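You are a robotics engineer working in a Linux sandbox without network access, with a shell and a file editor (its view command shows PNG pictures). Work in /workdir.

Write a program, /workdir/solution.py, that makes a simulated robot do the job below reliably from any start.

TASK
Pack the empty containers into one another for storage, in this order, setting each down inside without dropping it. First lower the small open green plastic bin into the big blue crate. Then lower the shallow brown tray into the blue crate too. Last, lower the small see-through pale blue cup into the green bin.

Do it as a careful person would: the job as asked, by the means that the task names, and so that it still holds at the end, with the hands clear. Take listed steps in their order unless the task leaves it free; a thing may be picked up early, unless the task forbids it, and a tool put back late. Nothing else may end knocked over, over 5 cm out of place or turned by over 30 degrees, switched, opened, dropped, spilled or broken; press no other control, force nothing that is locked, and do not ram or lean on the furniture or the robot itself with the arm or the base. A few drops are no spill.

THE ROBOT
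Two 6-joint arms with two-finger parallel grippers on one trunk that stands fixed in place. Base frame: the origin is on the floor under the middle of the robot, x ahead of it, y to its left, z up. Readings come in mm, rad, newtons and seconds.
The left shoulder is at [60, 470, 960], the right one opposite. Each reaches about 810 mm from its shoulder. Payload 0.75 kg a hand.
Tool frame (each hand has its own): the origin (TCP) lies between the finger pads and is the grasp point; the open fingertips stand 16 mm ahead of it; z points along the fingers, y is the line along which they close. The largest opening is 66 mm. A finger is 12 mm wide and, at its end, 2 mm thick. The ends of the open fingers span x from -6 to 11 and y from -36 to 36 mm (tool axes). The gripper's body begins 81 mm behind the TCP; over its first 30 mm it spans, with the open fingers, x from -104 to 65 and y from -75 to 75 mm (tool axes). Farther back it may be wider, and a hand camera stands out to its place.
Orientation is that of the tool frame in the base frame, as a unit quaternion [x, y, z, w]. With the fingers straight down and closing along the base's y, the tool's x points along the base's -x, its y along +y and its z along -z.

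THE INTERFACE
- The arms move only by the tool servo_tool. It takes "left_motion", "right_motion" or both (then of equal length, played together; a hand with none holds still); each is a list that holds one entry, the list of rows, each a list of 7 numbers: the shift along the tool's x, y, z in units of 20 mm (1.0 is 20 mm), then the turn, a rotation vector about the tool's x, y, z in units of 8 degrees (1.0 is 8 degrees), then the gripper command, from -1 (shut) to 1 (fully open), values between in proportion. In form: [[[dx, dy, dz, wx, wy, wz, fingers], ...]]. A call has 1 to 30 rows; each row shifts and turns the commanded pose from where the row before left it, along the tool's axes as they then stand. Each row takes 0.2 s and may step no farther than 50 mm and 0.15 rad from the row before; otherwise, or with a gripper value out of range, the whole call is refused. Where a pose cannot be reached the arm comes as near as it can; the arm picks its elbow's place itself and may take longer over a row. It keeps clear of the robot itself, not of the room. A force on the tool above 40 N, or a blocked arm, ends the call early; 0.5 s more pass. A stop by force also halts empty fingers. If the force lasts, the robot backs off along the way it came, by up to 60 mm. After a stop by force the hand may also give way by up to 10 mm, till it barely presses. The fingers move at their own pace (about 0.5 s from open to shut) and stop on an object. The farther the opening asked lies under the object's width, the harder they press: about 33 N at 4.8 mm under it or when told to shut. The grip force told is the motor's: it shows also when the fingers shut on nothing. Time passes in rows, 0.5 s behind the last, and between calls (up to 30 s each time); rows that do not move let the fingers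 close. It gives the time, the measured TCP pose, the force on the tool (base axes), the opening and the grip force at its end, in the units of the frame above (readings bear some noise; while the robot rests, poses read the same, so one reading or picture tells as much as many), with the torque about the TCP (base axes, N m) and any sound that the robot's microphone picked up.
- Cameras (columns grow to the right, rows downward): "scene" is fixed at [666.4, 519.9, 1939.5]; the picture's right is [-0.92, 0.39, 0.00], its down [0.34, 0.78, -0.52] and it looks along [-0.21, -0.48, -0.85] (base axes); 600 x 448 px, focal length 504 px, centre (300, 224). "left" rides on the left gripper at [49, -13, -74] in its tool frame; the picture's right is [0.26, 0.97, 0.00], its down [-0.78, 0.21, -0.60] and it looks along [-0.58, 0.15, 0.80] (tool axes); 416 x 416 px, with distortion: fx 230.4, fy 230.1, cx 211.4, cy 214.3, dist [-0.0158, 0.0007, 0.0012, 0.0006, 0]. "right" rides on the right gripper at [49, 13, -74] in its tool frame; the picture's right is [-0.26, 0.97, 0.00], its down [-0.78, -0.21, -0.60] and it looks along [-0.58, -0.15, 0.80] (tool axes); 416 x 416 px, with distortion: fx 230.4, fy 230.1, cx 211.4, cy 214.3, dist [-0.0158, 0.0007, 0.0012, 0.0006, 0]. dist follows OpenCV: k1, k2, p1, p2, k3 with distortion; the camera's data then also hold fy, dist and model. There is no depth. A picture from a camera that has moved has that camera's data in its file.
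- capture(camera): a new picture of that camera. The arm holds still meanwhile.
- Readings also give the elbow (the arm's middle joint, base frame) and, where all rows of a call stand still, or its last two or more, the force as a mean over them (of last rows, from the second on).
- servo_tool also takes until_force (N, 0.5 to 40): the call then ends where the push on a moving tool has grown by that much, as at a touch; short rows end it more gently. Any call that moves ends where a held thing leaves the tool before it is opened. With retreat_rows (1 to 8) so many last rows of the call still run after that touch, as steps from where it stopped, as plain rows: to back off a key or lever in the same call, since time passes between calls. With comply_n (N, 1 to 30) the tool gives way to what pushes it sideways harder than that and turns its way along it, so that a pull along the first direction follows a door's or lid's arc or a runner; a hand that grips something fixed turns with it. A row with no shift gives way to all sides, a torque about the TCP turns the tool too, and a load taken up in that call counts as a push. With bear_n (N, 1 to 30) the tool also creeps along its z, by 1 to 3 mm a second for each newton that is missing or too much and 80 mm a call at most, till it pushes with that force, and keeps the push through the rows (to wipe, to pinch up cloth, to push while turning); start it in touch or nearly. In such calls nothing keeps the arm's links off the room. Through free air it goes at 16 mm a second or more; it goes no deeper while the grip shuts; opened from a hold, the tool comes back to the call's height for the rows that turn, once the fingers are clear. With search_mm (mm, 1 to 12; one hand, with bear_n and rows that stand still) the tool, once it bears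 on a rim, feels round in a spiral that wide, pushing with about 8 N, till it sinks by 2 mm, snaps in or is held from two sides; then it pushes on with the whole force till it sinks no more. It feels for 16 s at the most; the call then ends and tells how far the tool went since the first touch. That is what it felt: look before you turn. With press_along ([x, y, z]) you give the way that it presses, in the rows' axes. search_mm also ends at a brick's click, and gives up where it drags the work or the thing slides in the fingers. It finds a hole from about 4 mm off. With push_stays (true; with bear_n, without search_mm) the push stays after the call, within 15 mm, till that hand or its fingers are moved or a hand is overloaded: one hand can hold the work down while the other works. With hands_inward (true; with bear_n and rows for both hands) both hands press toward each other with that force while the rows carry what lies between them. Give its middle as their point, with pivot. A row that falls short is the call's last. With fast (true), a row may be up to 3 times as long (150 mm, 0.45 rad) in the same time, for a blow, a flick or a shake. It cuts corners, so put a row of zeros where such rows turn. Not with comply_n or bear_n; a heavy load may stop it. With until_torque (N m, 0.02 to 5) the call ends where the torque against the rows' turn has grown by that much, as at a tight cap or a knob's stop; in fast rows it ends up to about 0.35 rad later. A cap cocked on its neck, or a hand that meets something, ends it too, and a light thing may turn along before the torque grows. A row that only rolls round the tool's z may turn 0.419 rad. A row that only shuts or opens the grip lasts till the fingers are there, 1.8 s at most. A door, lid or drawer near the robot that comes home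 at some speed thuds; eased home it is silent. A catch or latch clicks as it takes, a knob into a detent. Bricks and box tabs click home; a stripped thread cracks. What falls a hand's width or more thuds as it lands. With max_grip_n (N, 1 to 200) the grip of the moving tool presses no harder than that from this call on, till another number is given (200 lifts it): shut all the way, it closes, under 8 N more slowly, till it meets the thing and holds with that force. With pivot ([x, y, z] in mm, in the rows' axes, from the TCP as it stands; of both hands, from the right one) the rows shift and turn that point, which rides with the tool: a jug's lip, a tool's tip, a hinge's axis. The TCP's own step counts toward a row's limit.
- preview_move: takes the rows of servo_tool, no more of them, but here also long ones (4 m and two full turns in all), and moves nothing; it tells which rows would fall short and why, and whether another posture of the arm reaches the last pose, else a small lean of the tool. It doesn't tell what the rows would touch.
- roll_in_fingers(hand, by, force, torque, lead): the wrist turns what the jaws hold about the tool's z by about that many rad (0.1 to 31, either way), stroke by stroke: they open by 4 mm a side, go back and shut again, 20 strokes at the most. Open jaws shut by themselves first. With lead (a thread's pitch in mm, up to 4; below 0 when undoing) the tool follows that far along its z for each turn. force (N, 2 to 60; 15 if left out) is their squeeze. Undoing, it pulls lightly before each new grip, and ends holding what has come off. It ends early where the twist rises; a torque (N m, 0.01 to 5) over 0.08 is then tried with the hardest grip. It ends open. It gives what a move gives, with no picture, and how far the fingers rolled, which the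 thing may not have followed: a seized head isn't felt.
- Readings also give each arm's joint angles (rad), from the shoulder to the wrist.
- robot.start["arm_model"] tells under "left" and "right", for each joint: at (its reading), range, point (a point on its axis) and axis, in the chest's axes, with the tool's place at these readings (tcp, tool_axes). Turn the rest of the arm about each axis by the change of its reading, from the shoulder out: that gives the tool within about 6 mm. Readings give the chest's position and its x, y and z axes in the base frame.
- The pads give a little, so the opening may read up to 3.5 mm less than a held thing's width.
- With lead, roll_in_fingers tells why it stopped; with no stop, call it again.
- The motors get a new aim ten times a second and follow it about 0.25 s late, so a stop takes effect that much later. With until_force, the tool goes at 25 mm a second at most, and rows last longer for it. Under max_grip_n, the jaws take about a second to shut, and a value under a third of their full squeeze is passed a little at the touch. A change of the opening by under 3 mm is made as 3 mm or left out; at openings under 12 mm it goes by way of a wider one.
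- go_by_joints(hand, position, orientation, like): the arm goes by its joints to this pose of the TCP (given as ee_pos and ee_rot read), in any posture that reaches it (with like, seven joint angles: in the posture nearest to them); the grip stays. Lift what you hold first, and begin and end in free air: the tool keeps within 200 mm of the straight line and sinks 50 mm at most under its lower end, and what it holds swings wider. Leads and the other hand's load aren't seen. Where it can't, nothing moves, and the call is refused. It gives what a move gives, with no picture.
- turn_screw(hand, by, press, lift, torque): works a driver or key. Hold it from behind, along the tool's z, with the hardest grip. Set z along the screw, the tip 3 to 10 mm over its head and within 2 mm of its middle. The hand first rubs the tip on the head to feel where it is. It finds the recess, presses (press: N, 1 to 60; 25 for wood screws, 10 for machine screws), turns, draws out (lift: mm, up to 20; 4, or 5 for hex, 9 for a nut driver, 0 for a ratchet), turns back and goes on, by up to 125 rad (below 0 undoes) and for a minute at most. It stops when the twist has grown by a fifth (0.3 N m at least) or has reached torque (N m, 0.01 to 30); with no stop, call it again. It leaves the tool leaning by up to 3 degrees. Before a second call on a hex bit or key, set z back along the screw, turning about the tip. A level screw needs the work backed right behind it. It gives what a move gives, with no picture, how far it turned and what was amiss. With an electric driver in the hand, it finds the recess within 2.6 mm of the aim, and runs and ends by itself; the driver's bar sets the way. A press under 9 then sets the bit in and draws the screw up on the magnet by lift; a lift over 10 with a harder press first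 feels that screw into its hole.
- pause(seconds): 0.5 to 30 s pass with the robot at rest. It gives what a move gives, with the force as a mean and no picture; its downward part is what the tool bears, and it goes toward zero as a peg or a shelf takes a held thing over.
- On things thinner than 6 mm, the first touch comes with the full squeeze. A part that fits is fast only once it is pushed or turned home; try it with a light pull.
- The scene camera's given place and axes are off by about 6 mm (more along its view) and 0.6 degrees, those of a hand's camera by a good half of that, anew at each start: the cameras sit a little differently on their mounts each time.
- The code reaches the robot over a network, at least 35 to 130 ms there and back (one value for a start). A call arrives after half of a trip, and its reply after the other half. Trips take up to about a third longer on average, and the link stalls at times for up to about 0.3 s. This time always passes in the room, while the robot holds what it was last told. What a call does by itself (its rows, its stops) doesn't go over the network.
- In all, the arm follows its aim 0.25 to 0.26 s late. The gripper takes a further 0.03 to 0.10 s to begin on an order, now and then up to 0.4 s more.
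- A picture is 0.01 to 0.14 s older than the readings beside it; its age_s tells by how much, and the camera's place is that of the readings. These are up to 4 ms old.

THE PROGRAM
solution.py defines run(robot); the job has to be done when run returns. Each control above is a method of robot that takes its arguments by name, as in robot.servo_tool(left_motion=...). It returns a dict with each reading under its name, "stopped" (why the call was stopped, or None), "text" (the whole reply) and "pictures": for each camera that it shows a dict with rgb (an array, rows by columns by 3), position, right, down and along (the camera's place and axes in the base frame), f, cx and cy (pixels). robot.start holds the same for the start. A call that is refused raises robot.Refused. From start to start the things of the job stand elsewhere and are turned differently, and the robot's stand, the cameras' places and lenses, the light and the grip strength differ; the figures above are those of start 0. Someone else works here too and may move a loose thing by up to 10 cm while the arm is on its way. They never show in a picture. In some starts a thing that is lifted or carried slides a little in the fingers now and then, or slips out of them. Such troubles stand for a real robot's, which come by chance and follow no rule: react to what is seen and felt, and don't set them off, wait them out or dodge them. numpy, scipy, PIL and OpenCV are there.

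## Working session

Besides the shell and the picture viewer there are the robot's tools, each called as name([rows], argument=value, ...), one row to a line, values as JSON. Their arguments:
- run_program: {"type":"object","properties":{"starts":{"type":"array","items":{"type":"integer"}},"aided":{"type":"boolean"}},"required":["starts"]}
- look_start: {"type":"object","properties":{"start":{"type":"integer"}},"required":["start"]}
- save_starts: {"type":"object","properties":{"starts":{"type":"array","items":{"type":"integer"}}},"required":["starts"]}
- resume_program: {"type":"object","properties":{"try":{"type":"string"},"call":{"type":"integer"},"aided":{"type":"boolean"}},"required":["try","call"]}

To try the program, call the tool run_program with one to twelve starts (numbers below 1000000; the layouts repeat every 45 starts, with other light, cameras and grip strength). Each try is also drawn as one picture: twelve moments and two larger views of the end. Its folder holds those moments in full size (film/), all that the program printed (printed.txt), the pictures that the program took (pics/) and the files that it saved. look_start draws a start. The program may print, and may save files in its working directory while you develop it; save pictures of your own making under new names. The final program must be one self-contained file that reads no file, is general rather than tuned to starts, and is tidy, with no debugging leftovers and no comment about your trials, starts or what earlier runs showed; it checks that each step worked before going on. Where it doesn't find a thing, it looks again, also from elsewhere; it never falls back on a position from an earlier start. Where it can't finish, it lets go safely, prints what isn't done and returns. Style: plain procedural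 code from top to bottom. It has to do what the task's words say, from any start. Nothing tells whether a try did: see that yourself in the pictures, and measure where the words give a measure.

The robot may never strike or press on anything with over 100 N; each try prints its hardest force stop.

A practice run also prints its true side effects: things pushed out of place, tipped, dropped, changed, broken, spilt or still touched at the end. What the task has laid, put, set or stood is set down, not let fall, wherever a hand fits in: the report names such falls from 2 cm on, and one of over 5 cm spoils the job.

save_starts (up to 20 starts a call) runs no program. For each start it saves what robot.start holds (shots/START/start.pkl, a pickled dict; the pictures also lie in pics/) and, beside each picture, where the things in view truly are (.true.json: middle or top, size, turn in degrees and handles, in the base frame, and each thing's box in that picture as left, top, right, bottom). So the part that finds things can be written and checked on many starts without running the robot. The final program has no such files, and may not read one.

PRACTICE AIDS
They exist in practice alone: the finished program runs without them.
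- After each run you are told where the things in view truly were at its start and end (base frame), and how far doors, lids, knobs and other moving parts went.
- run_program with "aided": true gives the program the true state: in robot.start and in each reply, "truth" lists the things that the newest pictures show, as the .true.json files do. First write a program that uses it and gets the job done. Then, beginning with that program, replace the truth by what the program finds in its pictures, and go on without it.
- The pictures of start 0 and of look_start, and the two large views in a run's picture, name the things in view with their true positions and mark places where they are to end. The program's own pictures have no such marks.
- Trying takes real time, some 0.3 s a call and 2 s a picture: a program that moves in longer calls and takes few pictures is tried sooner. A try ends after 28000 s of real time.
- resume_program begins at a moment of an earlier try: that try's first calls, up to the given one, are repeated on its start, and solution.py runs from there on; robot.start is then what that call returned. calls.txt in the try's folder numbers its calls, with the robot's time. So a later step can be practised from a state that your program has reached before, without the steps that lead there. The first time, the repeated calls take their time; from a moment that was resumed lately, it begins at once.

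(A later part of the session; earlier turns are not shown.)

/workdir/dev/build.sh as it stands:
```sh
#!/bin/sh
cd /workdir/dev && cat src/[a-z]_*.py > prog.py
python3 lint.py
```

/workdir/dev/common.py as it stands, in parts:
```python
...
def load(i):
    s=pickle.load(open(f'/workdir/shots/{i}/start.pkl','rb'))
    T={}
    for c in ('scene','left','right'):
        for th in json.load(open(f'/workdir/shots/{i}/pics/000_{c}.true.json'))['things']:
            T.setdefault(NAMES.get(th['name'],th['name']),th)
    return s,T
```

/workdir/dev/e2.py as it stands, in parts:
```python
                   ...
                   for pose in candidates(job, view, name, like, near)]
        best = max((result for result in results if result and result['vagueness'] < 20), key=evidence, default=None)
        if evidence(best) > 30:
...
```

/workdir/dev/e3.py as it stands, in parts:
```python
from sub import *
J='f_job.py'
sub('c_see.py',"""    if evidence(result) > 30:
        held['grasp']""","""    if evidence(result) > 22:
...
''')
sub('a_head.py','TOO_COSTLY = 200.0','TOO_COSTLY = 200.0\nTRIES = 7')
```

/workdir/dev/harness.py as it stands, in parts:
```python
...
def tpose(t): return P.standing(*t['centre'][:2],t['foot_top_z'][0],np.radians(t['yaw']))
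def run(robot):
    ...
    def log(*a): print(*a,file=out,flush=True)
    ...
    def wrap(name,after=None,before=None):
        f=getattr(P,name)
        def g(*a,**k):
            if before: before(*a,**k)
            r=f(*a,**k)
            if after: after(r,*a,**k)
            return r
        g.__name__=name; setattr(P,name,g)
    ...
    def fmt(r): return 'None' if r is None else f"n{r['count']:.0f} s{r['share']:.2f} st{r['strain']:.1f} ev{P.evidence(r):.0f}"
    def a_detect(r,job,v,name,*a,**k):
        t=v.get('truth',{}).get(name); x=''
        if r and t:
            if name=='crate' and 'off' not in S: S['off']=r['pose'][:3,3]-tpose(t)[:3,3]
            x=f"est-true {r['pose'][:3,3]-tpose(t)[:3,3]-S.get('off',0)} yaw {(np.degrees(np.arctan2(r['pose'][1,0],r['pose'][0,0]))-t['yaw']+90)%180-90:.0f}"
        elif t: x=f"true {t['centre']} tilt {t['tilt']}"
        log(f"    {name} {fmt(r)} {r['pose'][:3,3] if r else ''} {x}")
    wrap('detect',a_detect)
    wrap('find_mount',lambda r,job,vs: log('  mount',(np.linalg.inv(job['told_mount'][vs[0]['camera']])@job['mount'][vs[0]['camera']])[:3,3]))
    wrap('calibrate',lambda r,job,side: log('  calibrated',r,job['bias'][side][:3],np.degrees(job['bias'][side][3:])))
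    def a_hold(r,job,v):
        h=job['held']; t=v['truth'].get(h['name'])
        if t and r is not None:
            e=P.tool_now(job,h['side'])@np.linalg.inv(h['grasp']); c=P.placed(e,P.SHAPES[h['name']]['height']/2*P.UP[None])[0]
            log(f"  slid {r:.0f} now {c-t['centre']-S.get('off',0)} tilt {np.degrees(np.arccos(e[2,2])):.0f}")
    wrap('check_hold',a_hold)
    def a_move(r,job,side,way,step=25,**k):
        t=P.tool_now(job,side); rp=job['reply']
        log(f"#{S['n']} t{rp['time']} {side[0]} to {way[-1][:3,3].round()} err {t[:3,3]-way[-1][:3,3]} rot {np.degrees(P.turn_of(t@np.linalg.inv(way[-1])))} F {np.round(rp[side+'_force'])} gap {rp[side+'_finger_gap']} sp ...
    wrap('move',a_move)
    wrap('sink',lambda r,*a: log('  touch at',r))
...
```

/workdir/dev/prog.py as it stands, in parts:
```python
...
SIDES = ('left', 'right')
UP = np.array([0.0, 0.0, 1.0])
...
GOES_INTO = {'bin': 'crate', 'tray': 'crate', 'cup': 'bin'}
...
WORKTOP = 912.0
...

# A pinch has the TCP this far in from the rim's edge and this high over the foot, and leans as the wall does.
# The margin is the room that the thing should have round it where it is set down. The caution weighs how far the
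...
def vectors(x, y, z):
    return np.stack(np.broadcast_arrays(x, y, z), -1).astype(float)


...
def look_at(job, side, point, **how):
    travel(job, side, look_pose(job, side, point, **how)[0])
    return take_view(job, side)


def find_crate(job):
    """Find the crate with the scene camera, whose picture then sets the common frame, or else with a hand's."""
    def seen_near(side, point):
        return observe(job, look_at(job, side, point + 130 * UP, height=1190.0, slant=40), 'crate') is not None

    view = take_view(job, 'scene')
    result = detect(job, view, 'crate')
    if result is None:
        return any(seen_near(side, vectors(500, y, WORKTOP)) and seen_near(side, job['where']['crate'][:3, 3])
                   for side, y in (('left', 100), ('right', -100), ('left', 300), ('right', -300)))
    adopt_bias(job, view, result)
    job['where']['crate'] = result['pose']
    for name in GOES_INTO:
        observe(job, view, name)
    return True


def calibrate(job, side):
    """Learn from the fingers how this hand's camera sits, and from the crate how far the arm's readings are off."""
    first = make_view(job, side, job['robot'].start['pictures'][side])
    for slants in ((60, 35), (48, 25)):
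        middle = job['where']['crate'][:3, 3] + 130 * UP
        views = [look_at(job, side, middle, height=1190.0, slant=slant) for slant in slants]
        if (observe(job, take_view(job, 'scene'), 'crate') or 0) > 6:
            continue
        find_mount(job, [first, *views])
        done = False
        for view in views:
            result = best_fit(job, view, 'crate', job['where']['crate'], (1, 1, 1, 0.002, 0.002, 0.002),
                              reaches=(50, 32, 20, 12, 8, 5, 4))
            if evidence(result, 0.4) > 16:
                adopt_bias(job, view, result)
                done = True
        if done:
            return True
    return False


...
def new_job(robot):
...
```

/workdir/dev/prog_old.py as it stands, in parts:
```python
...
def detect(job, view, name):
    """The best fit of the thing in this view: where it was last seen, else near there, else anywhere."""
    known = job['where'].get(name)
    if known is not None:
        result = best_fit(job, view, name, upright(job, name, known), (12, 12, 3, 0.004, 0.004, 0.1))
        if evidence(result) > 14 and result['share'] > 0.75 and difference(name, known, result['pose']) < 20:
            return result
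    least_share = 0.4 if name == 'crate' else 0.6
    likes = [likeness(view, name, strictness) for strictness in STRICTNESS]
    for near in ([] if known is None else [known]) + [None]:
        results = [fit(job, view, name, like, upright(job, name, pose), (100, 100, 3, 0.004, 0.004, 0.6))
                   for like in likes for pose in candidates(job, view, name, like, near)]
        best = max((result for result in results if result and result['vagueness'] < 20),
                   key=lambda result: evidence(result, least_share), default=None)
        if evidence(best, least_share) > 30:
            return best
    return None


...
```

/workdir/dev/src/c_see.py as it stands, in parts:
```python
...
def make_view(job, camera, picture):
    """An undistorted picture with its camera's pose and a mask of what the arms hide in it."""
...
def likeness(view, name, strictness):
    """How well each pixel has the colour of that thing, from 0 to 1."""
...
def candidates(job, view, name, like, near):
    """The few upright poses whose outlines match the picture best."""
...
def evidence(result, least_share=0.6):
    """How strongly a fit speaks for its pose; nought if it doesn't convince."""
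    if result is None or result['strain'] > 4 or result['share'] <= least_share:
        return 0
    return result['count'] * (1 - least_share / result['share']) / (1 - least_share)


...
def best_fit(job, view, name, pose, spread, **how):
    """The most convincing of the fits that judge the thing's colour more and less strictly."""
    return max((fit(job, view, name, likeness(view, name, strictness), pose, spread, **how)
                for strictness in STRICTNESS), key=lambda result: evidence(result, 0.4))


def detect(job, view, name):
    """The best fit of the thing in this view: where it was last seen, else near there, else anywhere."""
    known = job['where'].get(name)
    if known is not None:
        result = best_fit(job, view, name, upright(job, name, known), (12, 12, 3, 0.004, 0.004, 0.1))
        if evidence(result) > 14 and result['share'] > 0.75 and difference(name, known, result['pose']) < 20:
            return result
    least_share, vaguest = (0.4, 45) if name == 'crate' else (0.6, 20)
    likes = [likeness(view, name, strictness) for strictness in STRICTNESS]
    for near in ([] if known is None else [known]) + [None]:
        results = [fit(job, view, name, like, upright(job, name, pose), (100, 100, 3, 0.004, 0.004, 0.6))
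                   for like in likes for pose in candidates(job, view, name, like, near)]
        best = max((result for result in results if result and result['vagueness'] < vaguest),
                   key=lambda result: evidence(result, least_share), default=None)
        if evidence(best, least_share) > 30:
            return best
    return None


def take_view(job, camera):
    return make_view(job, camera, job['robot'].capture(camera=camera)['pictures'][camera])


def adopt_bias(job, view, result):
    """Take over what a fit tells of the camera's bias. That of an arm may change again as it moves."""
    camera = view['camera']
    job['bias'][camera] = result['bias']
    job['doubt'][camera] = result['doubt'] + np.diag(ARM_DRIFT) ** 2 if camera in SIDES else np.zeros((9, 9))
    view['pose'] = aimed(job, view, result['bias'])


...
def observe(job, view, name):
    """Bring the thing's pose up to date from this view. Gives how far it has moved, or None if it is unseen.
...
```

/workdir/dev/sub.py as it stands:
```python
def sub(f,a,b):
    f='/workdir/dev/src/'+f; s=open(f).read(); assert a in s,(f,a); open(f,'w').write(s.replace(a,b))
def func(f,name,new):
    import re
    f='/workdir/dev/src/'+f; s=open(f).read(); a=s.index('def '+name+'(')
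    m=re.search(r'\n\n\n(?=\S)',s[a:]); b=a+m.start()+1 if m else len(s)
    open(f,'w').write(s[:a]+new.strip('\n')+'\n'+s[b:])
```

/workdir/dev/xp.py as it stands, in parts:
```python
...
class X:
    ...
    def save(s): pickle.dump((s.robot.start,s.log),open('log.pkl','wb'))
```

run_program(starts=[8096,20001,20002,20005,20008,20013], aided=true)

```text
start 8096: the program ran to its end; ended at 206 s after 130 calls; force stops 0; side effects: none; picture: runs/025_start8096/film.png
truly, at the start (base frame, mm): capsule box middle [395.0, -343.0, 935.0], turned -119.0 degrees; can box middle [470.0, 87.0, 994.0], turned -90.0 degrees; finds tray middle [377.0, 368.0, 921.0], turned 0.0 degrees; dosing cup middle [563.0, -236.0, 939.0], turned 18.0 degrees; freshener button middle [568.0, -572.0, 1079.0], slid to -0.0 (shut 0.0, open 4.0); air freshener middle [568.0, -572.0, 989.0], turned -125.0 degrees; scouring sponge middle [578.0, 399.0, 987.0]; dish cloth middle [591.0, 399.0, 953.0], its own corners [[590.0, 447.0, 946.0], [584.0, 441.0, 947.0], [519.0, 426.0, 941.0], [535.0, 431.0, 950.0]], 38% lying open; sponge middle [575.0, 390.0, 928.0]; tap spout middle [681.0, 586.0, 1105.0], turned to -37.0 degrees (shut -37.0, open 20.0); lid middle [632.0, 303.0, 997.0], turned -100.0 degrees; liner pack middle [705.0, -505.0, 1099.0]; caddy lid middle [715.0, -500.0, 1080.0], turned -122.0 degrees; pine oil bottle middle [632.0, 303.0, 959.0], turned -100.0 degrees
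truly, at the end (base frame, mm): capsule box middle [471.0, 17.0, 943.0], turned -90.0 degrees; can box middle [470.0, 87.0, 994.0], turned -90.0 degrees; finds tray middle [432.0, 192.0, 925.0], turned 180.0 degrees; dosing cup middle [479.0, 38.0, 951.0], turned 53.0 degrees; freshener button middle [568.0, -572.0, 1079.0], slid to -0.0 (shut 0.0, open 4.0); scouring sponge middle [578.0, 399.0, 987.0]; air freshener middle [568.0, -572.0, 989.0], turned -125.0 degrees; dish cloth middle [591.0, 399.0, 953.0], its own corners [[590.0, 447.0, 946.0], [584.0, 441.0, 947.0], [519.0, 426.0, 941.0], [535.0, 431.0, 950.0]], 38% lying open; sponge middle [575.0, 390.0, 928.0]; lid middle [632.0, 303.0, 997.0], turned -100.0 degrees; liner pack middle [705.0, -505.0, 1099.0]; caddy lid middle [715.0, -500.0, 1080.0], turned -122.0 degrees; pine oil bottle middle [632.0, 303.0, 959.0], turned -100.0 degrees
truly, parts that move: freshener button slides from 0 (shut) to 4 (open) mm: -0 at the start, -0 to -0 on the way, -0 at the end; tap spout turns from -37 (shut) to 20 (open) degrees: -37 at the start, -37 to -37 on the way, -37 at the end; cold tap turns from 0 (shut) to 90 (open) degrees: 0 at the start, 0 to 0 on the way, 0 at the end; hot tap turns from 0 (shut) to 90 (open) degrees: -0 at the start, -0 to -0 on the way, -0 at the end; boiler spur switch turns from -10 (shut) to 10 (open) degrees: 10 at the start, 10 to 10 on the way, 10 at the end
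calls 130 real 271

start 20001: the program ran to its end; ended at 207 s after 143 calls; force stops 0; side effects: none; picture: runs/025_start20001/film.png
truly, at the start (base frame, mm): capsule box middle [379.0, -294.0, 935.0], turned -74.0 degrees; can box middle [520.0, 37.0, 994.0], turned -90.0 degrees; finds tray middle [451.0, 338.0, 921.0], turned -13.0 degrees; dosing cup middle [522.0, -388.0, 939.0], turned -116.0 degrees; freshener button middle [618.0, -622.0, 1079.0], slid to -0.0 (shut 0.0, open 4.0); scouring sponge middle [628.0, 349.0, 987.0]; air freshener middle [618.0, -622.0, 989.0], turned -125.0 degrees; dish cloth middle [641.0, 349.0, 953.0], its own corners [[640.0, 397.0, 946.0], [634.0, 391.0, 947.0], [569.0, 376.0, 941.0], [585.0, 381.0, 950.0]], 38% lying open; sponge middle [625.0, 340.0, 928.0]; tap spout middle [731.0, 536.0, 1105.0], turned to -37.0 degrees (shut -37.0, open 20.0)
truly, at the end (base frame, mm): capsule box middle [529.0, -33.0, 943.0], turned -91.0 degrees; can box middle [520.0, 37.0, 994.0], turned -90.0 degrees; finds tray middle [570.0, 135.0, 925.0], turned 6.0 degrees; dosing cup middle [539.0, -18.0, 951.0], turned -87.0 degrees; freshener button middle [618.0, -622.0, 1079.0], slid to -0.0 (shut 0.0, open 4.0); air freshener middle [618.0, -622.0, 989.0], turned -125.0 degrees; scouring sponge middle [628.0, 349.0, 987.0]; dish cloth middle [641.0, 349.0, 953.0], its own corners [[640.0, 397.0, 946.0], [634.0, 391.0, 947.0], [569.0, 376.0, 941.0], [585.0, 381.0, 950.0]], 38% lying open; sponge middle [625.0, 340.0, 928.0]; liner pack middle [755.0, -555.0, 1099.0]
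truly, parts that move: freshener button slides from 0 (shut) to 4 (open) mm: -0 at the start, -0 to -0 on the way, -0 at the end; tap spout turns from -37 (shut) to 20 (open) degrees: -37 at the start, -37 to -37 on the way, -37 at the end; cold tap turns from 0 (shut) to 90 (open) degrees: 0 at the start, 0 to 0 on the way, 0 at the end; hot tap turns from 0 (shut) to 90 (open) degrees: -0 at the start, -0 to -0 on the way, -0 at the end; room light switch turns from -10 (shut) to 10 (open) degrees: 10 at the start, 10 to 10 on the way, 10 at the end; boiler spur switch turns from -10 (shut) to 10 (open) degrees: 10 at the start, 10 to 10 on the way, 10 at the end
Setback in pack: it is not where it was
calls 143 real 258

start 20002: the program ran to its end; ended at 226 s after 145 calls; force stops 0; side effects: none; picture: runs/025_start20002/film.png
truly, at the start (base frame, mm): capsule box middle [401.0, -294.0, 935.0], turned 30.0 degrees; can box middle [520.0, 37.0, 994.0], turned -90.0 degrees; finds tray middle [503.0, 344.0, 921.0], turned -89.0 degrees; dosing cup middle [578.0, -302.0, 939.0], turned -25.0 degrees; freshener button middle [618.0, -622.0, 1079.0], slid to -0.0 (shut 0.0, open 4.0); scouring sponge middle [628.0, 349.0, 987.0]; air freshener middle [618.0, -622.0, 989.0], turned -125.0 degrees; dish cloth middle [641.0, 349.0, 953.0], its own corners [[640.0, 397.0, 946.0], [634.0, 391.0, 947.0], [569.0, 376.0, 941.0], [585.0, 381.0, 950.0]], 38% lying open; sponge middle [625.0, 340.0, 928.0]; tap spout middle [731.0, 536.0, 1105.0], turned to -37.0 degrees (shut -37.0, open 20.0)
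truly, at the end (base frame, mm): capsule box middle [479.0, 46.0, 943.0], turned 96.0 degrees; can box middle [520.0, 37.0, 994.0], turned -90.0 degrees; finds tray middle [605.0, 58.0, 925.0], turned -87.0 degrees; dosing cup middle [512.0, 31.0, 951.0], turned 26.0 degrees; freshener button middle [618.0, -622.0, 1079.0], slid to -0.0 (shut 0.0, open 4.0); air freshener middle [618.0, -622.0, 989.0], turned -125.0 degrees; scouring sponge middle [628.0, 349.0, 987.0]; sponge middle [625.0, 340.0, 928.0]; dish cloth middle [641.0, 349.0, 953.0], its own corners [[640.0, 397.0, 946.0], [634.0, 391.0, 947.0], [569.0, 376.0, 941.0], [585.0, 381.0, 950.0]], 38% lying open
truly, parts that move: freshener button slides from 0 (shut) to 4 (open) mm: -0 at the start, -0 to -0 on the way, -0 at the end; tap spout turns from -37 (shut) to 20 (open) degrees: -37 at the start, -37 to -37 on the way, -37 at the end; cold tap turns from 0 (shut) to 90 (open) degrees: 0 at the start, 0 to 0 on the way, 0 at the end; hot tap turns from 0 (shut) to 90 (open) degrees: -0 at the start, -0 to -0 on the way, -0 at the end; boiler spur switch turns from -10 (shut) to 10 (open) degrees: 10 at the start, 10 to 10 on the way, 10 at the end
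Setback in pack: it does not show where it was
calls 145 real 274

start 20005: the program ran to its end; ended at 24 s after 13 calls; force stops 0; side effects: none; picture: runs/025_start20005/film.png
truly, at the start (base frame, mm): capsule box middle [385.0, -300.0, 935.0], turned -20.0 degrees; can box middle [520.0, 37.0, 994.0], turned -90.0 degrees; finds tray middle [486.0, 359.0, 921.0], turned -51.0 degrees; dosing cup middle [610.0, -321.0, 939.0], turned 157.0 degrees; freshener button middle [618.0, -622.0, 1079.0], slid to -0.0 (shut 0.0, open 4.0); scouring sponge middle [628.0, 349.0, 987.0]; air freshener middle [618.0, -622.0, 989.0], turned -125.0 degrees; dish cloth middle [641.0, 349.0, 953.0], its own corners [[640.0, 397.0, 946.0], [634.0, 391.0, 947.0], [569.0, 376.0, 941.0], [585.0, 381.0, 950.0]], 38% lying open; sponge middle [625.0, 340.0, 928.0]; tap spout middle [731.0, 536.0, 1105.0], turned to -37.0 degrees (shut -37.0, open 20.0)
truly, at the end (base frame, mm): capsule box middle [385.0, -300.0, 935.0], turned -20.0 degrees; can box middle [520.0, 37.0, 994.0], turned -90.0 degrees; finds tray middle [486.0, 359.0, 921.0], turned -51.0 degrees; dosing cup middle [610.0, -321.0, 939.0], turned 157.0 degrees; freshener button middle [618.0, -622.0, 1079.0], slid to -0.0 (shut 0.0, open 4.0); scouring sponge middle [628.0, 349.0, 987.0]; air freshener middle [618.0, -622.0, 989.0], turned -125.0 degrees; dish cloth middle [641.0, 349.0, 953.0], its own corners [[640.0, 397.0, 946.0], [634.0, 391.0, 947.0], [569.0, 376.0, 941.0], [585.0, 381.0, 950.0]], 38% lying open; sponge middle [625.0, 340.0, 928.0]; tap spout middle [731.0, 536.0, 1105.0], turned to -37.0 degrees (shut -37.0, open 20.0)
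truly, parts that move: freshener button slides from 0 (shut) to 4 (open) mm: -0 at the start, -0 to -0 on the way, -0 at the end; tap spout turns from -37 (shut) to 20 (open) degrees: -37 at the start, -37 to -37 on the way, -37 at the end
Not done: the bin is not in the crate.
Not done: the tray is not in the crate.
Not done: the cup is not in the bin.
calls 13 real 27

start 20008: the program ran to its end; ended at 191 s after 135 calls; force stops 0; side effects: none; picture: runs/025_start20008/film.png
truly, at the start (base frame, mm): capsule box middle [385.0, -284.0, 935.0], turned -53.0 degrees; can box middle [512.0, 87.0, 994.0], turned 178.0 degrees; finds tray middle [480.0, 363.0, 921.0], turned -1.0 degrees; dosing cup middle [615.0, -265.0, 939.0], turned 149.0 degrees; freshener button middle [618.0, -572.0, 1079.0], slid to -0.0 (shut 0.0, open 4.0); air freshener middle [618.0, -572.0, 989.0], turned -125.0 degrees; scouring sponge middle [628.0, 399.0, 987.0]; sponge middle [625.0, 390.0, 928.0]; dish cloth middle [641.0, 399.0, 953.0], its own corners [[640.0, 447.0, 946.0], [634.0, 441.0, 947.0], [569.0, 426.0, 941.0], [585.0, 431.0, 950.0]], 38% lying open; lid middle [682.0, 303.0, 997.0], turned -100.0 degrees; tap spout middle [731.0, 586.0, 1105.0], turned to -37.0 degrees (shut -37.0, open 20.0)
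truly, at the end (base frame, mm): capsule box middle [505.0, 27.0, 943.0], turned -3.0 degrees; can box middle [512.0, 87.0, 994.0], turned 178.0 degrees; finds tray middle [438.0, 173.0, 925.0], turned 177.0 degrees; dosing cup middle [525.0, 22.0, 951.0], turned 154.0 degrees; freshener button middle [618.0, -572.0, 1079.0], slid to -0.0 (shut 0.0, open 4.0); air freshener middle [618.0, -572.0, 989.0], turned -125.0 degrees; scouring sponge middle [628.0, 399.0, 988.0]; sponge middle [625.0, 390.0, 928.0]; dish cloth middle [641.0, 399.0, 953.0], its own corners [[640.0, 447.0, 946.0], [634.0, 441.0, 947.0], [569.0, 426.0, 941.0], [585.0, 431.0, 950.0]], 38% lying open
truly, parts that move: freshener button slides from 0 (shut) to 4 (open) mm: -0 at the start, -0 to -0 on the way, -0 at the end; tap spout turns from -37 (shut) to 20 (open) degrees: -37 at the start, -37 to -37 on the way, -37 at the end; cold tap turns from 0 (shut) to 90 (open) degrees: 0 at the start, 0 to 0 on the way, 0 at the end; hot tap turns from 0 (shut) to 90 (open) degrees: -0 at the start, -0 to -0 on the way, -0 at the end; boiler spur switch turns from -10 (shut) to 10 (open) degrees: 10 at the start, 10 to 10 on the way, 10 at the end; room light switch turns from -10 (shut) to 10 (open) degrees: 10 at the start, 10 to 10 on the way, 10 at the end
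calls 135 real 244

start 20013: the program ran to its end; ended at 201 s after 137 calls; force stops 0; side effects: none; picture: runs/025_start20013/film.png
truly, at the start (base frame, mm): capsule box middle [412.0, -404.0, 935.0], turned -29.0 degrees; can box middle [547.0, -57.0, 994.0], turned 91.0 degrees; finds tray middle [452.0, 290.0, 921.0], turned 16.0 degrees; dosing cup middle [603.0, -462.0, 939.0], turned -93.0 degrees; freshener button middle [618.0, -722.0, 1079.0], slid to -0.0 (shut 0.0, open 4.0); scouring sponge middle [628.0, 249.0, 987.0]; tap spout middle [731.0, 436.0, 1105.0], turned to -37.0 degrees (shut -37.0, open 20.0); air freshener middle [618.0, -722.0, 989.0], turned -125.0 degrees
truly, at the end (base frame, mm): capsule box middle [587.0, -138.0, 943.0], turned -7.0 degrees; can box middle [548.0, -57.0, 994.0], turned 91.0 degrees; finds tray middle [567.0, 30.0, 925.0], turned 10.0 degrees; dosing cup middle [596.0, -145.0, 951.0], turned -96.0 degrees; freshener button middle [618.0, -722.0, 1079.0], slid to -0.0 (shut 0.0, open 4.0); scouring sponge middle [628.0, 249.0, 987.0]; air freshener middle [618.0, -722.0, 989.0], turned -125.0 degrees; tap spout middle [731.0, 436.0, 1105.0], turned to -37.0 degrees (shut -37.0, open 20.0)
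truly, parts that move: freshener button slides from 0 (shut) to 4 (open) mm: -0 at the start, -0 to -0 on the way, -0 at the end; tap spout turns from -37 (shut) to 20 (open) degrees: -37 at the start, -37 to -37 on the way, -37 at the end; cold tap turns from 0 (shut) to 90 (open) degrees: 0 at the start, 0 to 0 on the way, 0 at the end; hot tap turns from 0 (shut) to 90 (open) degrees: -0 at the start, -0 to -0 on the way, -0 at the end; boiler spur switch turns from -10 (shut) to 10 (open) degrees: 10 at the start, 10 to 10 on the way, 10 at the end; room light switch turns from -10 (shut) to 10 (open) degrees: 10 at the start, 10 to 10 on the way, 10 at the end
calls 137 real 257
```

```bash
cd /workdir/dev && cat inject.json; python3 sm.py 024; for d in ../runs/024_*; do echo $d; grep -E "^    crate|calibrated" $d/dev.txt | head -9; done
```

```text
[]../runs/024_*grep: ../runs/024_*/dev.txt: No such file or directory
```

```bash
cd /workdir/dev && python3 sm.py 025; for d in ../runs/025_*; do echo $d; grep -E "^    crate|calibrated" $d/dev.txt | grep -v "None  true\|None  $" | head -6; done; cat ../runs/025_start20005/dev.txt | cut -c1-160; python3 - <<'E'
from PIL import Image
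import glob
fs=[f for f in sorted(glob.glob('/workdir/runs/025_start20005/pics/*.png')) if '/000' not in f and 'scene' not in f]
W=Image.new('RGB',(416*4,416))
for i,f in enumerate(fs): W.paste(Image.open(f).convert('RGB'),(i*416,0))
W.save('/tmp/a.png')
E
```

```text
start8096 
  bin r c3 t18 29/34: 35/1 30/1 g2.1 H(3,-1,5 15/15) T3 
  tray l c1 t0 34/33: 44/1 32/1 T-2 g2.1 H(-4,-8,2 16/17) T-0 
  cup r c10 t34 25/21: 62/.98 56/.97 g5.2 H(4,1,5 16/19) T1
start20001 ?bin@r16 
  bin r c3 t18 29/31: 41/1 32/1 g2.1 H(-6,-3,4 11/11) T5 
  tray l c8 t15 25/26: 46/1 28/1 T-1 g2.0 H(9,-0,-2 7/8) T-1 
  cup r c10 t31 24/23: 66/1 32/.99 !!pack: it is not where it was 
  cup r c9 t34 25/23: 62/1 58/.98 g6.2 H(-3,5,3 10/15) T2
start20002 ?bin@r17 
  bin r c4 t24 30/34: 37/1 30/1 g2.4 H(-24,9,4 16/15) T4 
  tray l c54 t21 11/14: 43/1 43/1 T-1 g2.0 H(30,-21,3 15/14) T-1 
  cup r c7 t31 29/26: 66/1 ?cup@r33 !!pack: it does not show where it was 
  cup r c7 t31 29/26: 63/.99 54/.99 g3.6 H(-19,16,6 13/15) T7
start20005 !!Not done: the bin is not in the crate. !!Not done: the tray is not in the crate. !!Not done: the cup is not in the bin.
start20008 ?bin@r16 
  bin r c14 t27 18/34: 37/.93 25/1 g2.3 H(-6,-1,3 25/26) T0 
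  tray l c5 t3 30/27: 49/1 36/1 T-1 g2.0 H(1,0,2 40/39) T-0 
  cup r c10 t31 24/26: 59/1 60/.98 g6.1 H(-4,-1,2 19/22) T-0
start20013 ?bin@r16 
  bin r c2 t15 34/31: 33/1 33/1 g2.1 H(0,-1,4 10/10) T3 
  tray l c10 t21 19/34: 45/.92 38/1 T-0 g2.1 H(-1,0,-2 19/20) T-0 
  cup r c5 t20 30/29: 66/.99 54/1 g3.9 H(4,-3,2 13/20) T-0
../runs/025_start20001
    crate n33 s1.00 st1.2 ev33 [507.1  23.2 912.4] est-true [0. 0. 0.] yaw -3
    crate n35 s0.97 st0.4 ev34 [508.2  22.7 911.6] est-true [ 1.1 -0.5 -0.8] yaw -2
  calibrated True [6.3 1.7 0. ] [ 0.   0.   0.  -4.   0.9 -2. ]
  calibrated True [-14.4 -12.6  -0.1] [-0.2 -0.6  0.1  1.7  0.4  0.6]
../runs/025_start20002
    crate n38 s0.86 st0.1 ev29 [526.6  28.2 911.9] est-true [0. 0. 0.] yaw -86
    crate n32 s0.82 st0.4 ev22 [524.4  25.8 912.7] est-true [-2.2 -2.4  0.8] yaw -87
  calibrated True [ 25.5 -35.4  -0.3] [ 0.5  2.2  0.7  3.6 -0.4 -1.7]
  calibrated True [-9.3  2.  -0.1] [ 0.2 -0.2  0.4 -0.5 -0.5 -0.3]
../runs/025_start20005
../runs/025_start20008
    crate n33 s1.00 st0.2 ev33 [512.9  86.2 912. ] est-true [0. 0. 0.] yaw 1
    crate n33 s0.97 st0.2 ev32 [513.6  86.4 912. ] est-true [ 0.7  0.2 -0. ] yaw 0
  calibrated True [ 2.5 -1.2 -0.1] [-0.1  0.2  0.2  0.8  0.3  0.8]
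  calibrated True [-1.7 -4.7 -0.2] [ 0.1  0.1  0.1  0.5 -0.9 -0.7]
../runs/025_start20013
    crate n52 s1.00 st0.3 ev52 [549.7 -52.3 912.2] est-true [0. 0. 0.] yaw 0
    crate n40 s0.91 st0.2 ev34 [549.9 -52.7 912. ] est-true [ 0.2 -0.4 -0.3] yaw -0
  calibrated True [ 0.4  3.1 -0.1] [ 0.  -0.1 -0.1 -0.3 -0.5 -0.2]
  calibrated True [0.2 8.2 0.2] [ 1.  -0.1 -0.4 -2.9 -0.5 -5.5]
../runs/025_start8096
    crate n31 s0.97 st0.5 ev29 [471.9  83.6 912.2] est-true [0. 0. 0.] yaw 1
    crate n31 s1.00 st0.1 ev31 [471.3  83.8 912.1] est-true [-0.6  0.2 -0.1] yaw 1
  calibrated True [ 7.  -6.6  0.2] [ 0.2  0.2  0.2  0.3  2.8 -0.3]
  calibrated True [-0.   0.4 -0.1] [ 0.4 -0.1 -0.1 -2.7 -1.5 -2.7]
#1 view0 scene 
    crate None  true [520.0, 37.0, 994.0] tilt 0
#2 t3.7 l to [ 397.  204. 1190.] err [-2.5  3.  -3.5] rot [0.9 0.4 0.3] F [-10.   8.  -9.] gap 66.0 span 499 
#3 view1 left 
    crate None  true [520.0, 37.0, 994.0] tilt 0
#4 t7.8 l to [ 301.  470. 1158.] err [ 9.7 -4.2 -2.6] rot [-0.9 -0.2 -0.5] F [14. -1.  8.] gap 66.0 span 468 
#5 t11.0 r to [ 396. -205. 1190.] err [-3.2 -3.3 -2.8] rot [-0.8  0.  -0.1] F [-9. -7. -8.] gap 66.0 span 497 
#6 view2 right 
    crate None  true [520.0, 37.0, 994.0] tilt 0
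#7 t15.3 r to [ 301. -470. 1158.] err [ 8.7  6.2 -3.3] rot [ 0.7 -0.   0.7] F [12.  1.  9.] gap 66.0 span 468 
#8 t17.1 l to [ 369.  364. 1190.] err [-1.2  1.6 -1.8] rot [0.7 0.5 0.3] F [11. -2. 10.] gap 66.0 span 444 
#9 view3 left 
    crate None  true [520.0, 37.0, 994.0] tilt 0
#10 t19.5 l to [ 301.  470. 1158.] err [-1.8 -1.6  2.4] rot [-0.5 -1.6 -0.7] F [ -9.  -1. -10.] gap 66.0 span 464 
#11 t21.4 r to [ 368. -366. 1190.] err [-1.6 -0.8  0.1] rot [-0.4  0.8 -0.7] F [10.  2. 11.] gap 66.0 span 445 
#12 view4 right 
    crate None  true [520.0, 37.0, 994.0] tilt 0
#13 t23.5 r to [ 301. -470. 1158.] err [-2.6 -0.2  0.1] rot [ 0.6 -1.1  0.7] F [ -9.   2. -13.] gap 66.0 span 462 
SAY Not done: the bin is not in the crate.
SAY Not done: the tray is not in the crate.
SAY Not done: the cup is not in the bin.
['stopped', 'text', 'taken', 'truth', 'pictures']
```

View /tmp/a.png

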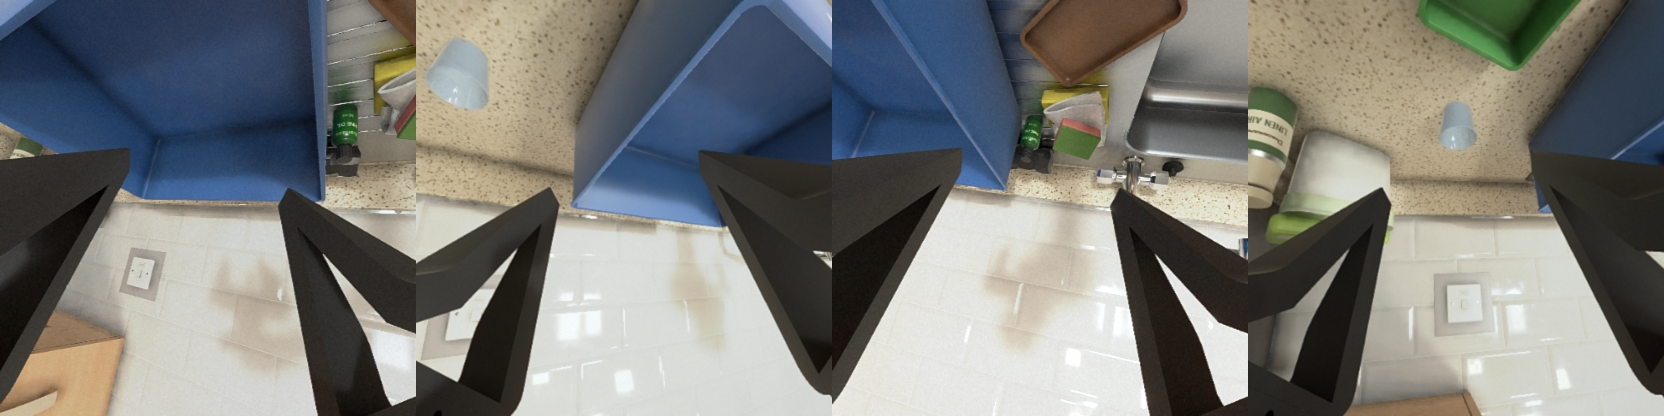

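```bash
cd /workdir/dev && cat > t34.py <<'E'
import sys,os,glob,pickle,types,numpy as np, prog as P
from multiprocessing import Pool
def one(d):
    Vs=pickle.load(open(d+'/views.pkl','rb')); st=d.split('start')[1]
    s=pickle.load(open(f'/workdir/shots/{st}/start.pkl','rb')); out=[]
    for side in P.SIDES:
        V=[V for V in Vs if V['cam']==side][0]
        job=P.new_job(types.SimpleNamespace(start=s)); job['reply']=V['job']['reply']
        v=P.make_view(job,side,V['pic']); r=P.detect(job,v,'crate'); t=V['truth']['crate']
        out.append('-' if r is None else f"{P.evidence(r,.4):.0f}/{np.linalg.norm(r['pose'][:2,3]-t['centre'][:2]):.0f}/{(np.degrees(np.arctan2(r['pose'][1,0],r['pose'][0,0]))-t['yaw']+90)%180-90:.0f}")
    return st+': '+' '.join(out)
if __name__=='__main__':
    print(' | '.join(Pool(2).map(one,[d for p in sys.argv[1:] for d in sorted(glob.glob(f'/workdir/runs/{p}*'))])))
E
time OMP_NUM_THREADS=1 python3 t34.py 018 019 020
```

```text
118: 41/4/0 34/3/-0 | 122: 31/77/87 37/11/0 | 22: 46/6/-0 42/10/2 | 50: 47/11/-0 40/13/3 | 52: 52/3/-1 - | 63: 36/49/-89 - | 68: 33/31/-9 32/8/1 | 78: 39/67/-89 56/20/-2 | 0: 47/6/0 - | 11: 48/4/-2 42/5/0 | 12: 47/1/0 - | 13: 54/7/1 35/9/-0 | 15: 39/61/-89 42/7/2 | 16: 63/12/0 50/15/0 | 17: 42/61/89 53/10/-0 | 19: 57/7/-1 50/2/-1 | 20: 49/7/1 - | 21: 50/18/-1 36/63/87 | 24: 46/8/0 35/14/2 | 25: 57/6/-3 - | 108: 51/1/1 - | 113: 56/16/-6 - | 17: 42/60/89 54/5/-0 | 27: 47/10/-1 49/8/-1 | 29: 44/58/89 51/6/-2 | 31: 54/12/2 - | 34: 48/15/1 45/14/0 | 47: 33/62/-88 32/20/1 | 49: 34/73/-88 - | 59: 36/9/-1 40/15/-1
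real	0m49.964s
user	1m23.008s
sys	0m7.768s
```

```bash
cd /workdir/dev && cat > t34.py <<'E'
import sys,os,glob,pickle,types,time,numpy as np, prog as P
from multiprocessing import Pool
def one(d):
    Vs=pickle.load(open(d+'/views.pkl','rb')); st=d.split('start')[1]
    s=pickle.load(open(f'/workdir/shots/{st}/start.pkl','rb')); views=[]
    job=P.new_job(types.SimpleNamespace(start=s)); t0=time.time()
    for side in P.SIDES:
        for V in [V for V in Vs if V['cam']==side][:2]:
            job['reply']=V['job']['reply']; views.append(P.make_view(job,side,V['pic'])); t=V['truth']['crate']
    res=[r for v in views for p in P.candidates(job,v,'crate',P.likeness(v,'crate',1),None) if P.evidence(r:=P.best_fit(job,v,'crate',p,(100,100,3,.004,.004,.6)))>15]
    out=[]
    for r in res:
        e=[P.evidence(P.best_fit(job,v,'crate',r['pose'],(1,1,1,.002,.002,.002)))*1 for v in views]
        out.append((sum(e),f"{sum(e):.0f}/{np.linalg.norm(r['pose'][:2,3]-t['centre'][:2]):.0f}/{(np.degrees(np.arctan2(r['pose'][1,0],r['pose'][0,0]))-t['yaw']+90)%180-90:.0f}"))
    out.sort(reverse=True); bad=[o for o in out if abs(int(o[1].split('/')[2]))>20 or int(o[1].split('/')[1])>30]
    return f"{st}: {out[0][1]} bad {bad[0][1] if bad else '-'} {time.time()-t0:.0f}s"
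if __name__=='__main__':
    print(' | '.join(Pool(2).map(one,[d for p in sys.argv[1:] for d in sorted(glob.glob(f'/workdir/runs/{p}*'))])))
E
time OMP_NUM_THREADS=1 python3 t34.py 018 019 020
```

```text
118: 142/1/-1 bad 31/68/-89 8s | 122: 143/10/0 bad 58/71/88 5s | 22: 160/8/-0 bad 94/59/-90 8s | 50: 160/9/-0 bad 91/68/-86 9s | 52: 172/0/1 bad 54/38/-7 5s | 63: 135/3/1 bad - 4s | 68: 166/9/1 bad 132/36/1 6s | 78: 190/20/-2 bad 93/59/90 7s | 0: 149/5/1 bad - 6s | 11: 160/3/0 bad 76/67/87 7s | 12: 152/5/0 bad - 7s | 13: 174/8/-0 bad 75/57/-89 8s | 15: 182/5/2 bad 94/57/-89 9s | 16: 211/19/-0 bad 110/48/89 8s | 17: 173/4/-0 bad 112/63/88 8s | 19: 184/5/-1 bad 114/60/89 6s | 20: 180/12/-3 bad - 5s | 21: 153/18/-1 bad 126/33/0 8s | 24: 150/10/3 bad 94/54/-86 7s | 25: 174/7/0 bad 98/61/88 8s | 108: 150/3/1 bad 37/72/-90 5s | 113: 134/35/1 bad 134/35/1 7s | 17: 176/5/-2 bad 116/60/88 9s | 27: 149/9/-1 bad 82/63/88 9s | 29: 178/6/-2 bad 100/63/89 8s | 31: 164/13/2 bad 58/68/-88 6s | 34: 130/14/0 bad 112/61/-89 5s | 47: 158/12/3 bad 40/69/-87 6s | 49: 176/7/2 bad 70/71/-89 5s | 59: 152/11/-1 bad 18/159/86 6s
real	1m49.927s
user	3m26.674s
sys	0m5.673s
```

```bash
cd /workdir/dev && python3 - <<'E'
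from sub import *
sub('c_see.py',"    least_share, vaguest = (0.4, 45) if name == 'crate' else (0.6, 20)\n","    least_share = 0.4 if name == 'crate' else 0.6\n")
sub('c_see.py',"result['vagueness'] < vaguest","result['vagueness'] < 20")
sub('c_see.py',"(100, 100, 3, 0.004, 0.004, 0.6)","LOOSE")
sub('c_see.py',"(12, 12, 3, 0.004, 0.004, 0.1)","NEARBY")
sub('a_head.py',"# A pinch has","""# How far a fit may shift a standing thing along its axes, and turn it about them.
FIXED = (1, 1, 1, 0.002, 0.002, 0.002)
NEARBY = (12, 12, 3, 0.004, 0.004, 0.1)
LOOSE = (100, 100, 3, 0.004, 0.004, 0.6)

# A pinch has""")
func('f_job.py','find_crate','''
def crate_views(job, side, foot, slants=(60, 35)):
    return [look_at(job, side, foot + 130 * UP, height=1190.0, slant=slant) for slant in slants]


def seek_crate(job):
    """Find the crate with the hands' cameras. Each picture shows only a part of it, so several have to agree."""
    def agreement(pose):
        return sum(evidence(best_fit(job, view, 'crate', pose, FIXED)) for view in views)

    views, results = [], []
    for y in (0, -250, 250):
        more = [view for side in SIDES for view in crate_views(job, side, vectors(500, y, WORKTOP))]
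        views += more
        results += [best_fit(job, view, 'crate', pose, LOOSE) for view in more
                    for pose in candidates(job, view, 'crate', likeness(view, 'crate', 1), None)]
        best = max((result['pose'] for result in results if evidence(result) > 15), key=agreement, default=None)
        if best is not None and agreement(best) > 125:
            job['where']['crate'] = best
            return True
    return False


def find_crate(job):
    """Find the crate with the scene camera, whose picture then sets the common frame, or else with the hands'."""
    view = take_view(job, 'scene')
    result = detect(job, view, 'crate')
    if result is None:
        return seek_crate(job)
    adopt_bias(job, view, result)
    job['where']['crate'] = result['pose']
    for name in GOES_INTO:
        observe(job, view, name)
    return True
''')
sub('f_job.py',"""        middle = job['where']['crate'][:3, 3] + 130 * UP
        views = [look_at(job, side, middle, height=1190.0, slant=slant) for slant in slants]
""","""        views = crate_views(job, side, job['where']['crate'][:3, 3], slants)
""")
sub('f_job.py',"""job['where']['crate'], (1, 1, 1, 0.002, 0.002, 0.002),
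                              reaches=""","""job['where']['crate'], FIXED, reaches=""")
sub('f_job.py',"def crate_views(job, side, foot, slants=(60, 35)):","def crate_views(job, side, foot, slants):")
sub('f_job.py',"crate_views(job, side, vectors(500, y, WORKTOP))]","crate_views(job, side, vectors(500, y, WORKTOP), (60, 35))]")
s=open('harness.py').read()
s=s.replace("    wrap('detect',a_detect)\n","""    wrap('detect',a_detect)
    def a_seek(r,job):
        t=S['truth'].get('crate'); p=job['where'].get('crate')
        if r and t: S['off']=p[:3,3]-tpose(t)[:3,3]; log('SAY seek',S['off'],(np.degrees(np.arctan2(p[1,0],p[0,0]))-t['yaw']+90)%180-90,len(S['views']))
    wrap('seek_crate',a_seek)
""")
open('harness.py','w').write(s)
import json; json.dump([['blind',0,0]]*5,open('inject.json','w'))
E
./build.sh; grep -n "look_pose\|height=" prog.py
```

```text
18:    'crate': dict(top=(193, 173, 16), foot=(186, 166, 13), height=160, lip=7, floor=4),
19:    'bin': dict(top=(83, 68, 14), foot=(80, 65, 11), height=50, lip=7, floor=4),
20:    'tray': dict(top=(88, 53, 14), foot=(85, 50, 11), height=14, lip=7, floor=4),
21:    'cup': dict(top=(33, 33, 33), foot=(23, 23, 23), height=58, lip=1, floor=2),
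51:    'bin': dict(inset=4, height=35, lean=0.0, opening=40, margin=40, caution=0.2),
52:    'tray': dict(inset=4, height=22, lean=0.0, opening=32, margin=40, caution=0.6),
53:    'cup': dict(inset=1, height=50, lean=0.16, opening=36, margin=30, caution=0.2),
922:def look_pose(job, side, point, height=1140.0, slant=16):
938:    travel(job, side, look_pose(job, side, point, **how)[0])
943:    return [look_at(job, side, foot + 130 * UP, height=1190.0, slant=slant) for slant in slants]
999:        costs = {side: look_pose(job, side, point)[1] + 12 * (side in job['parked']) for side in SIDES}
```

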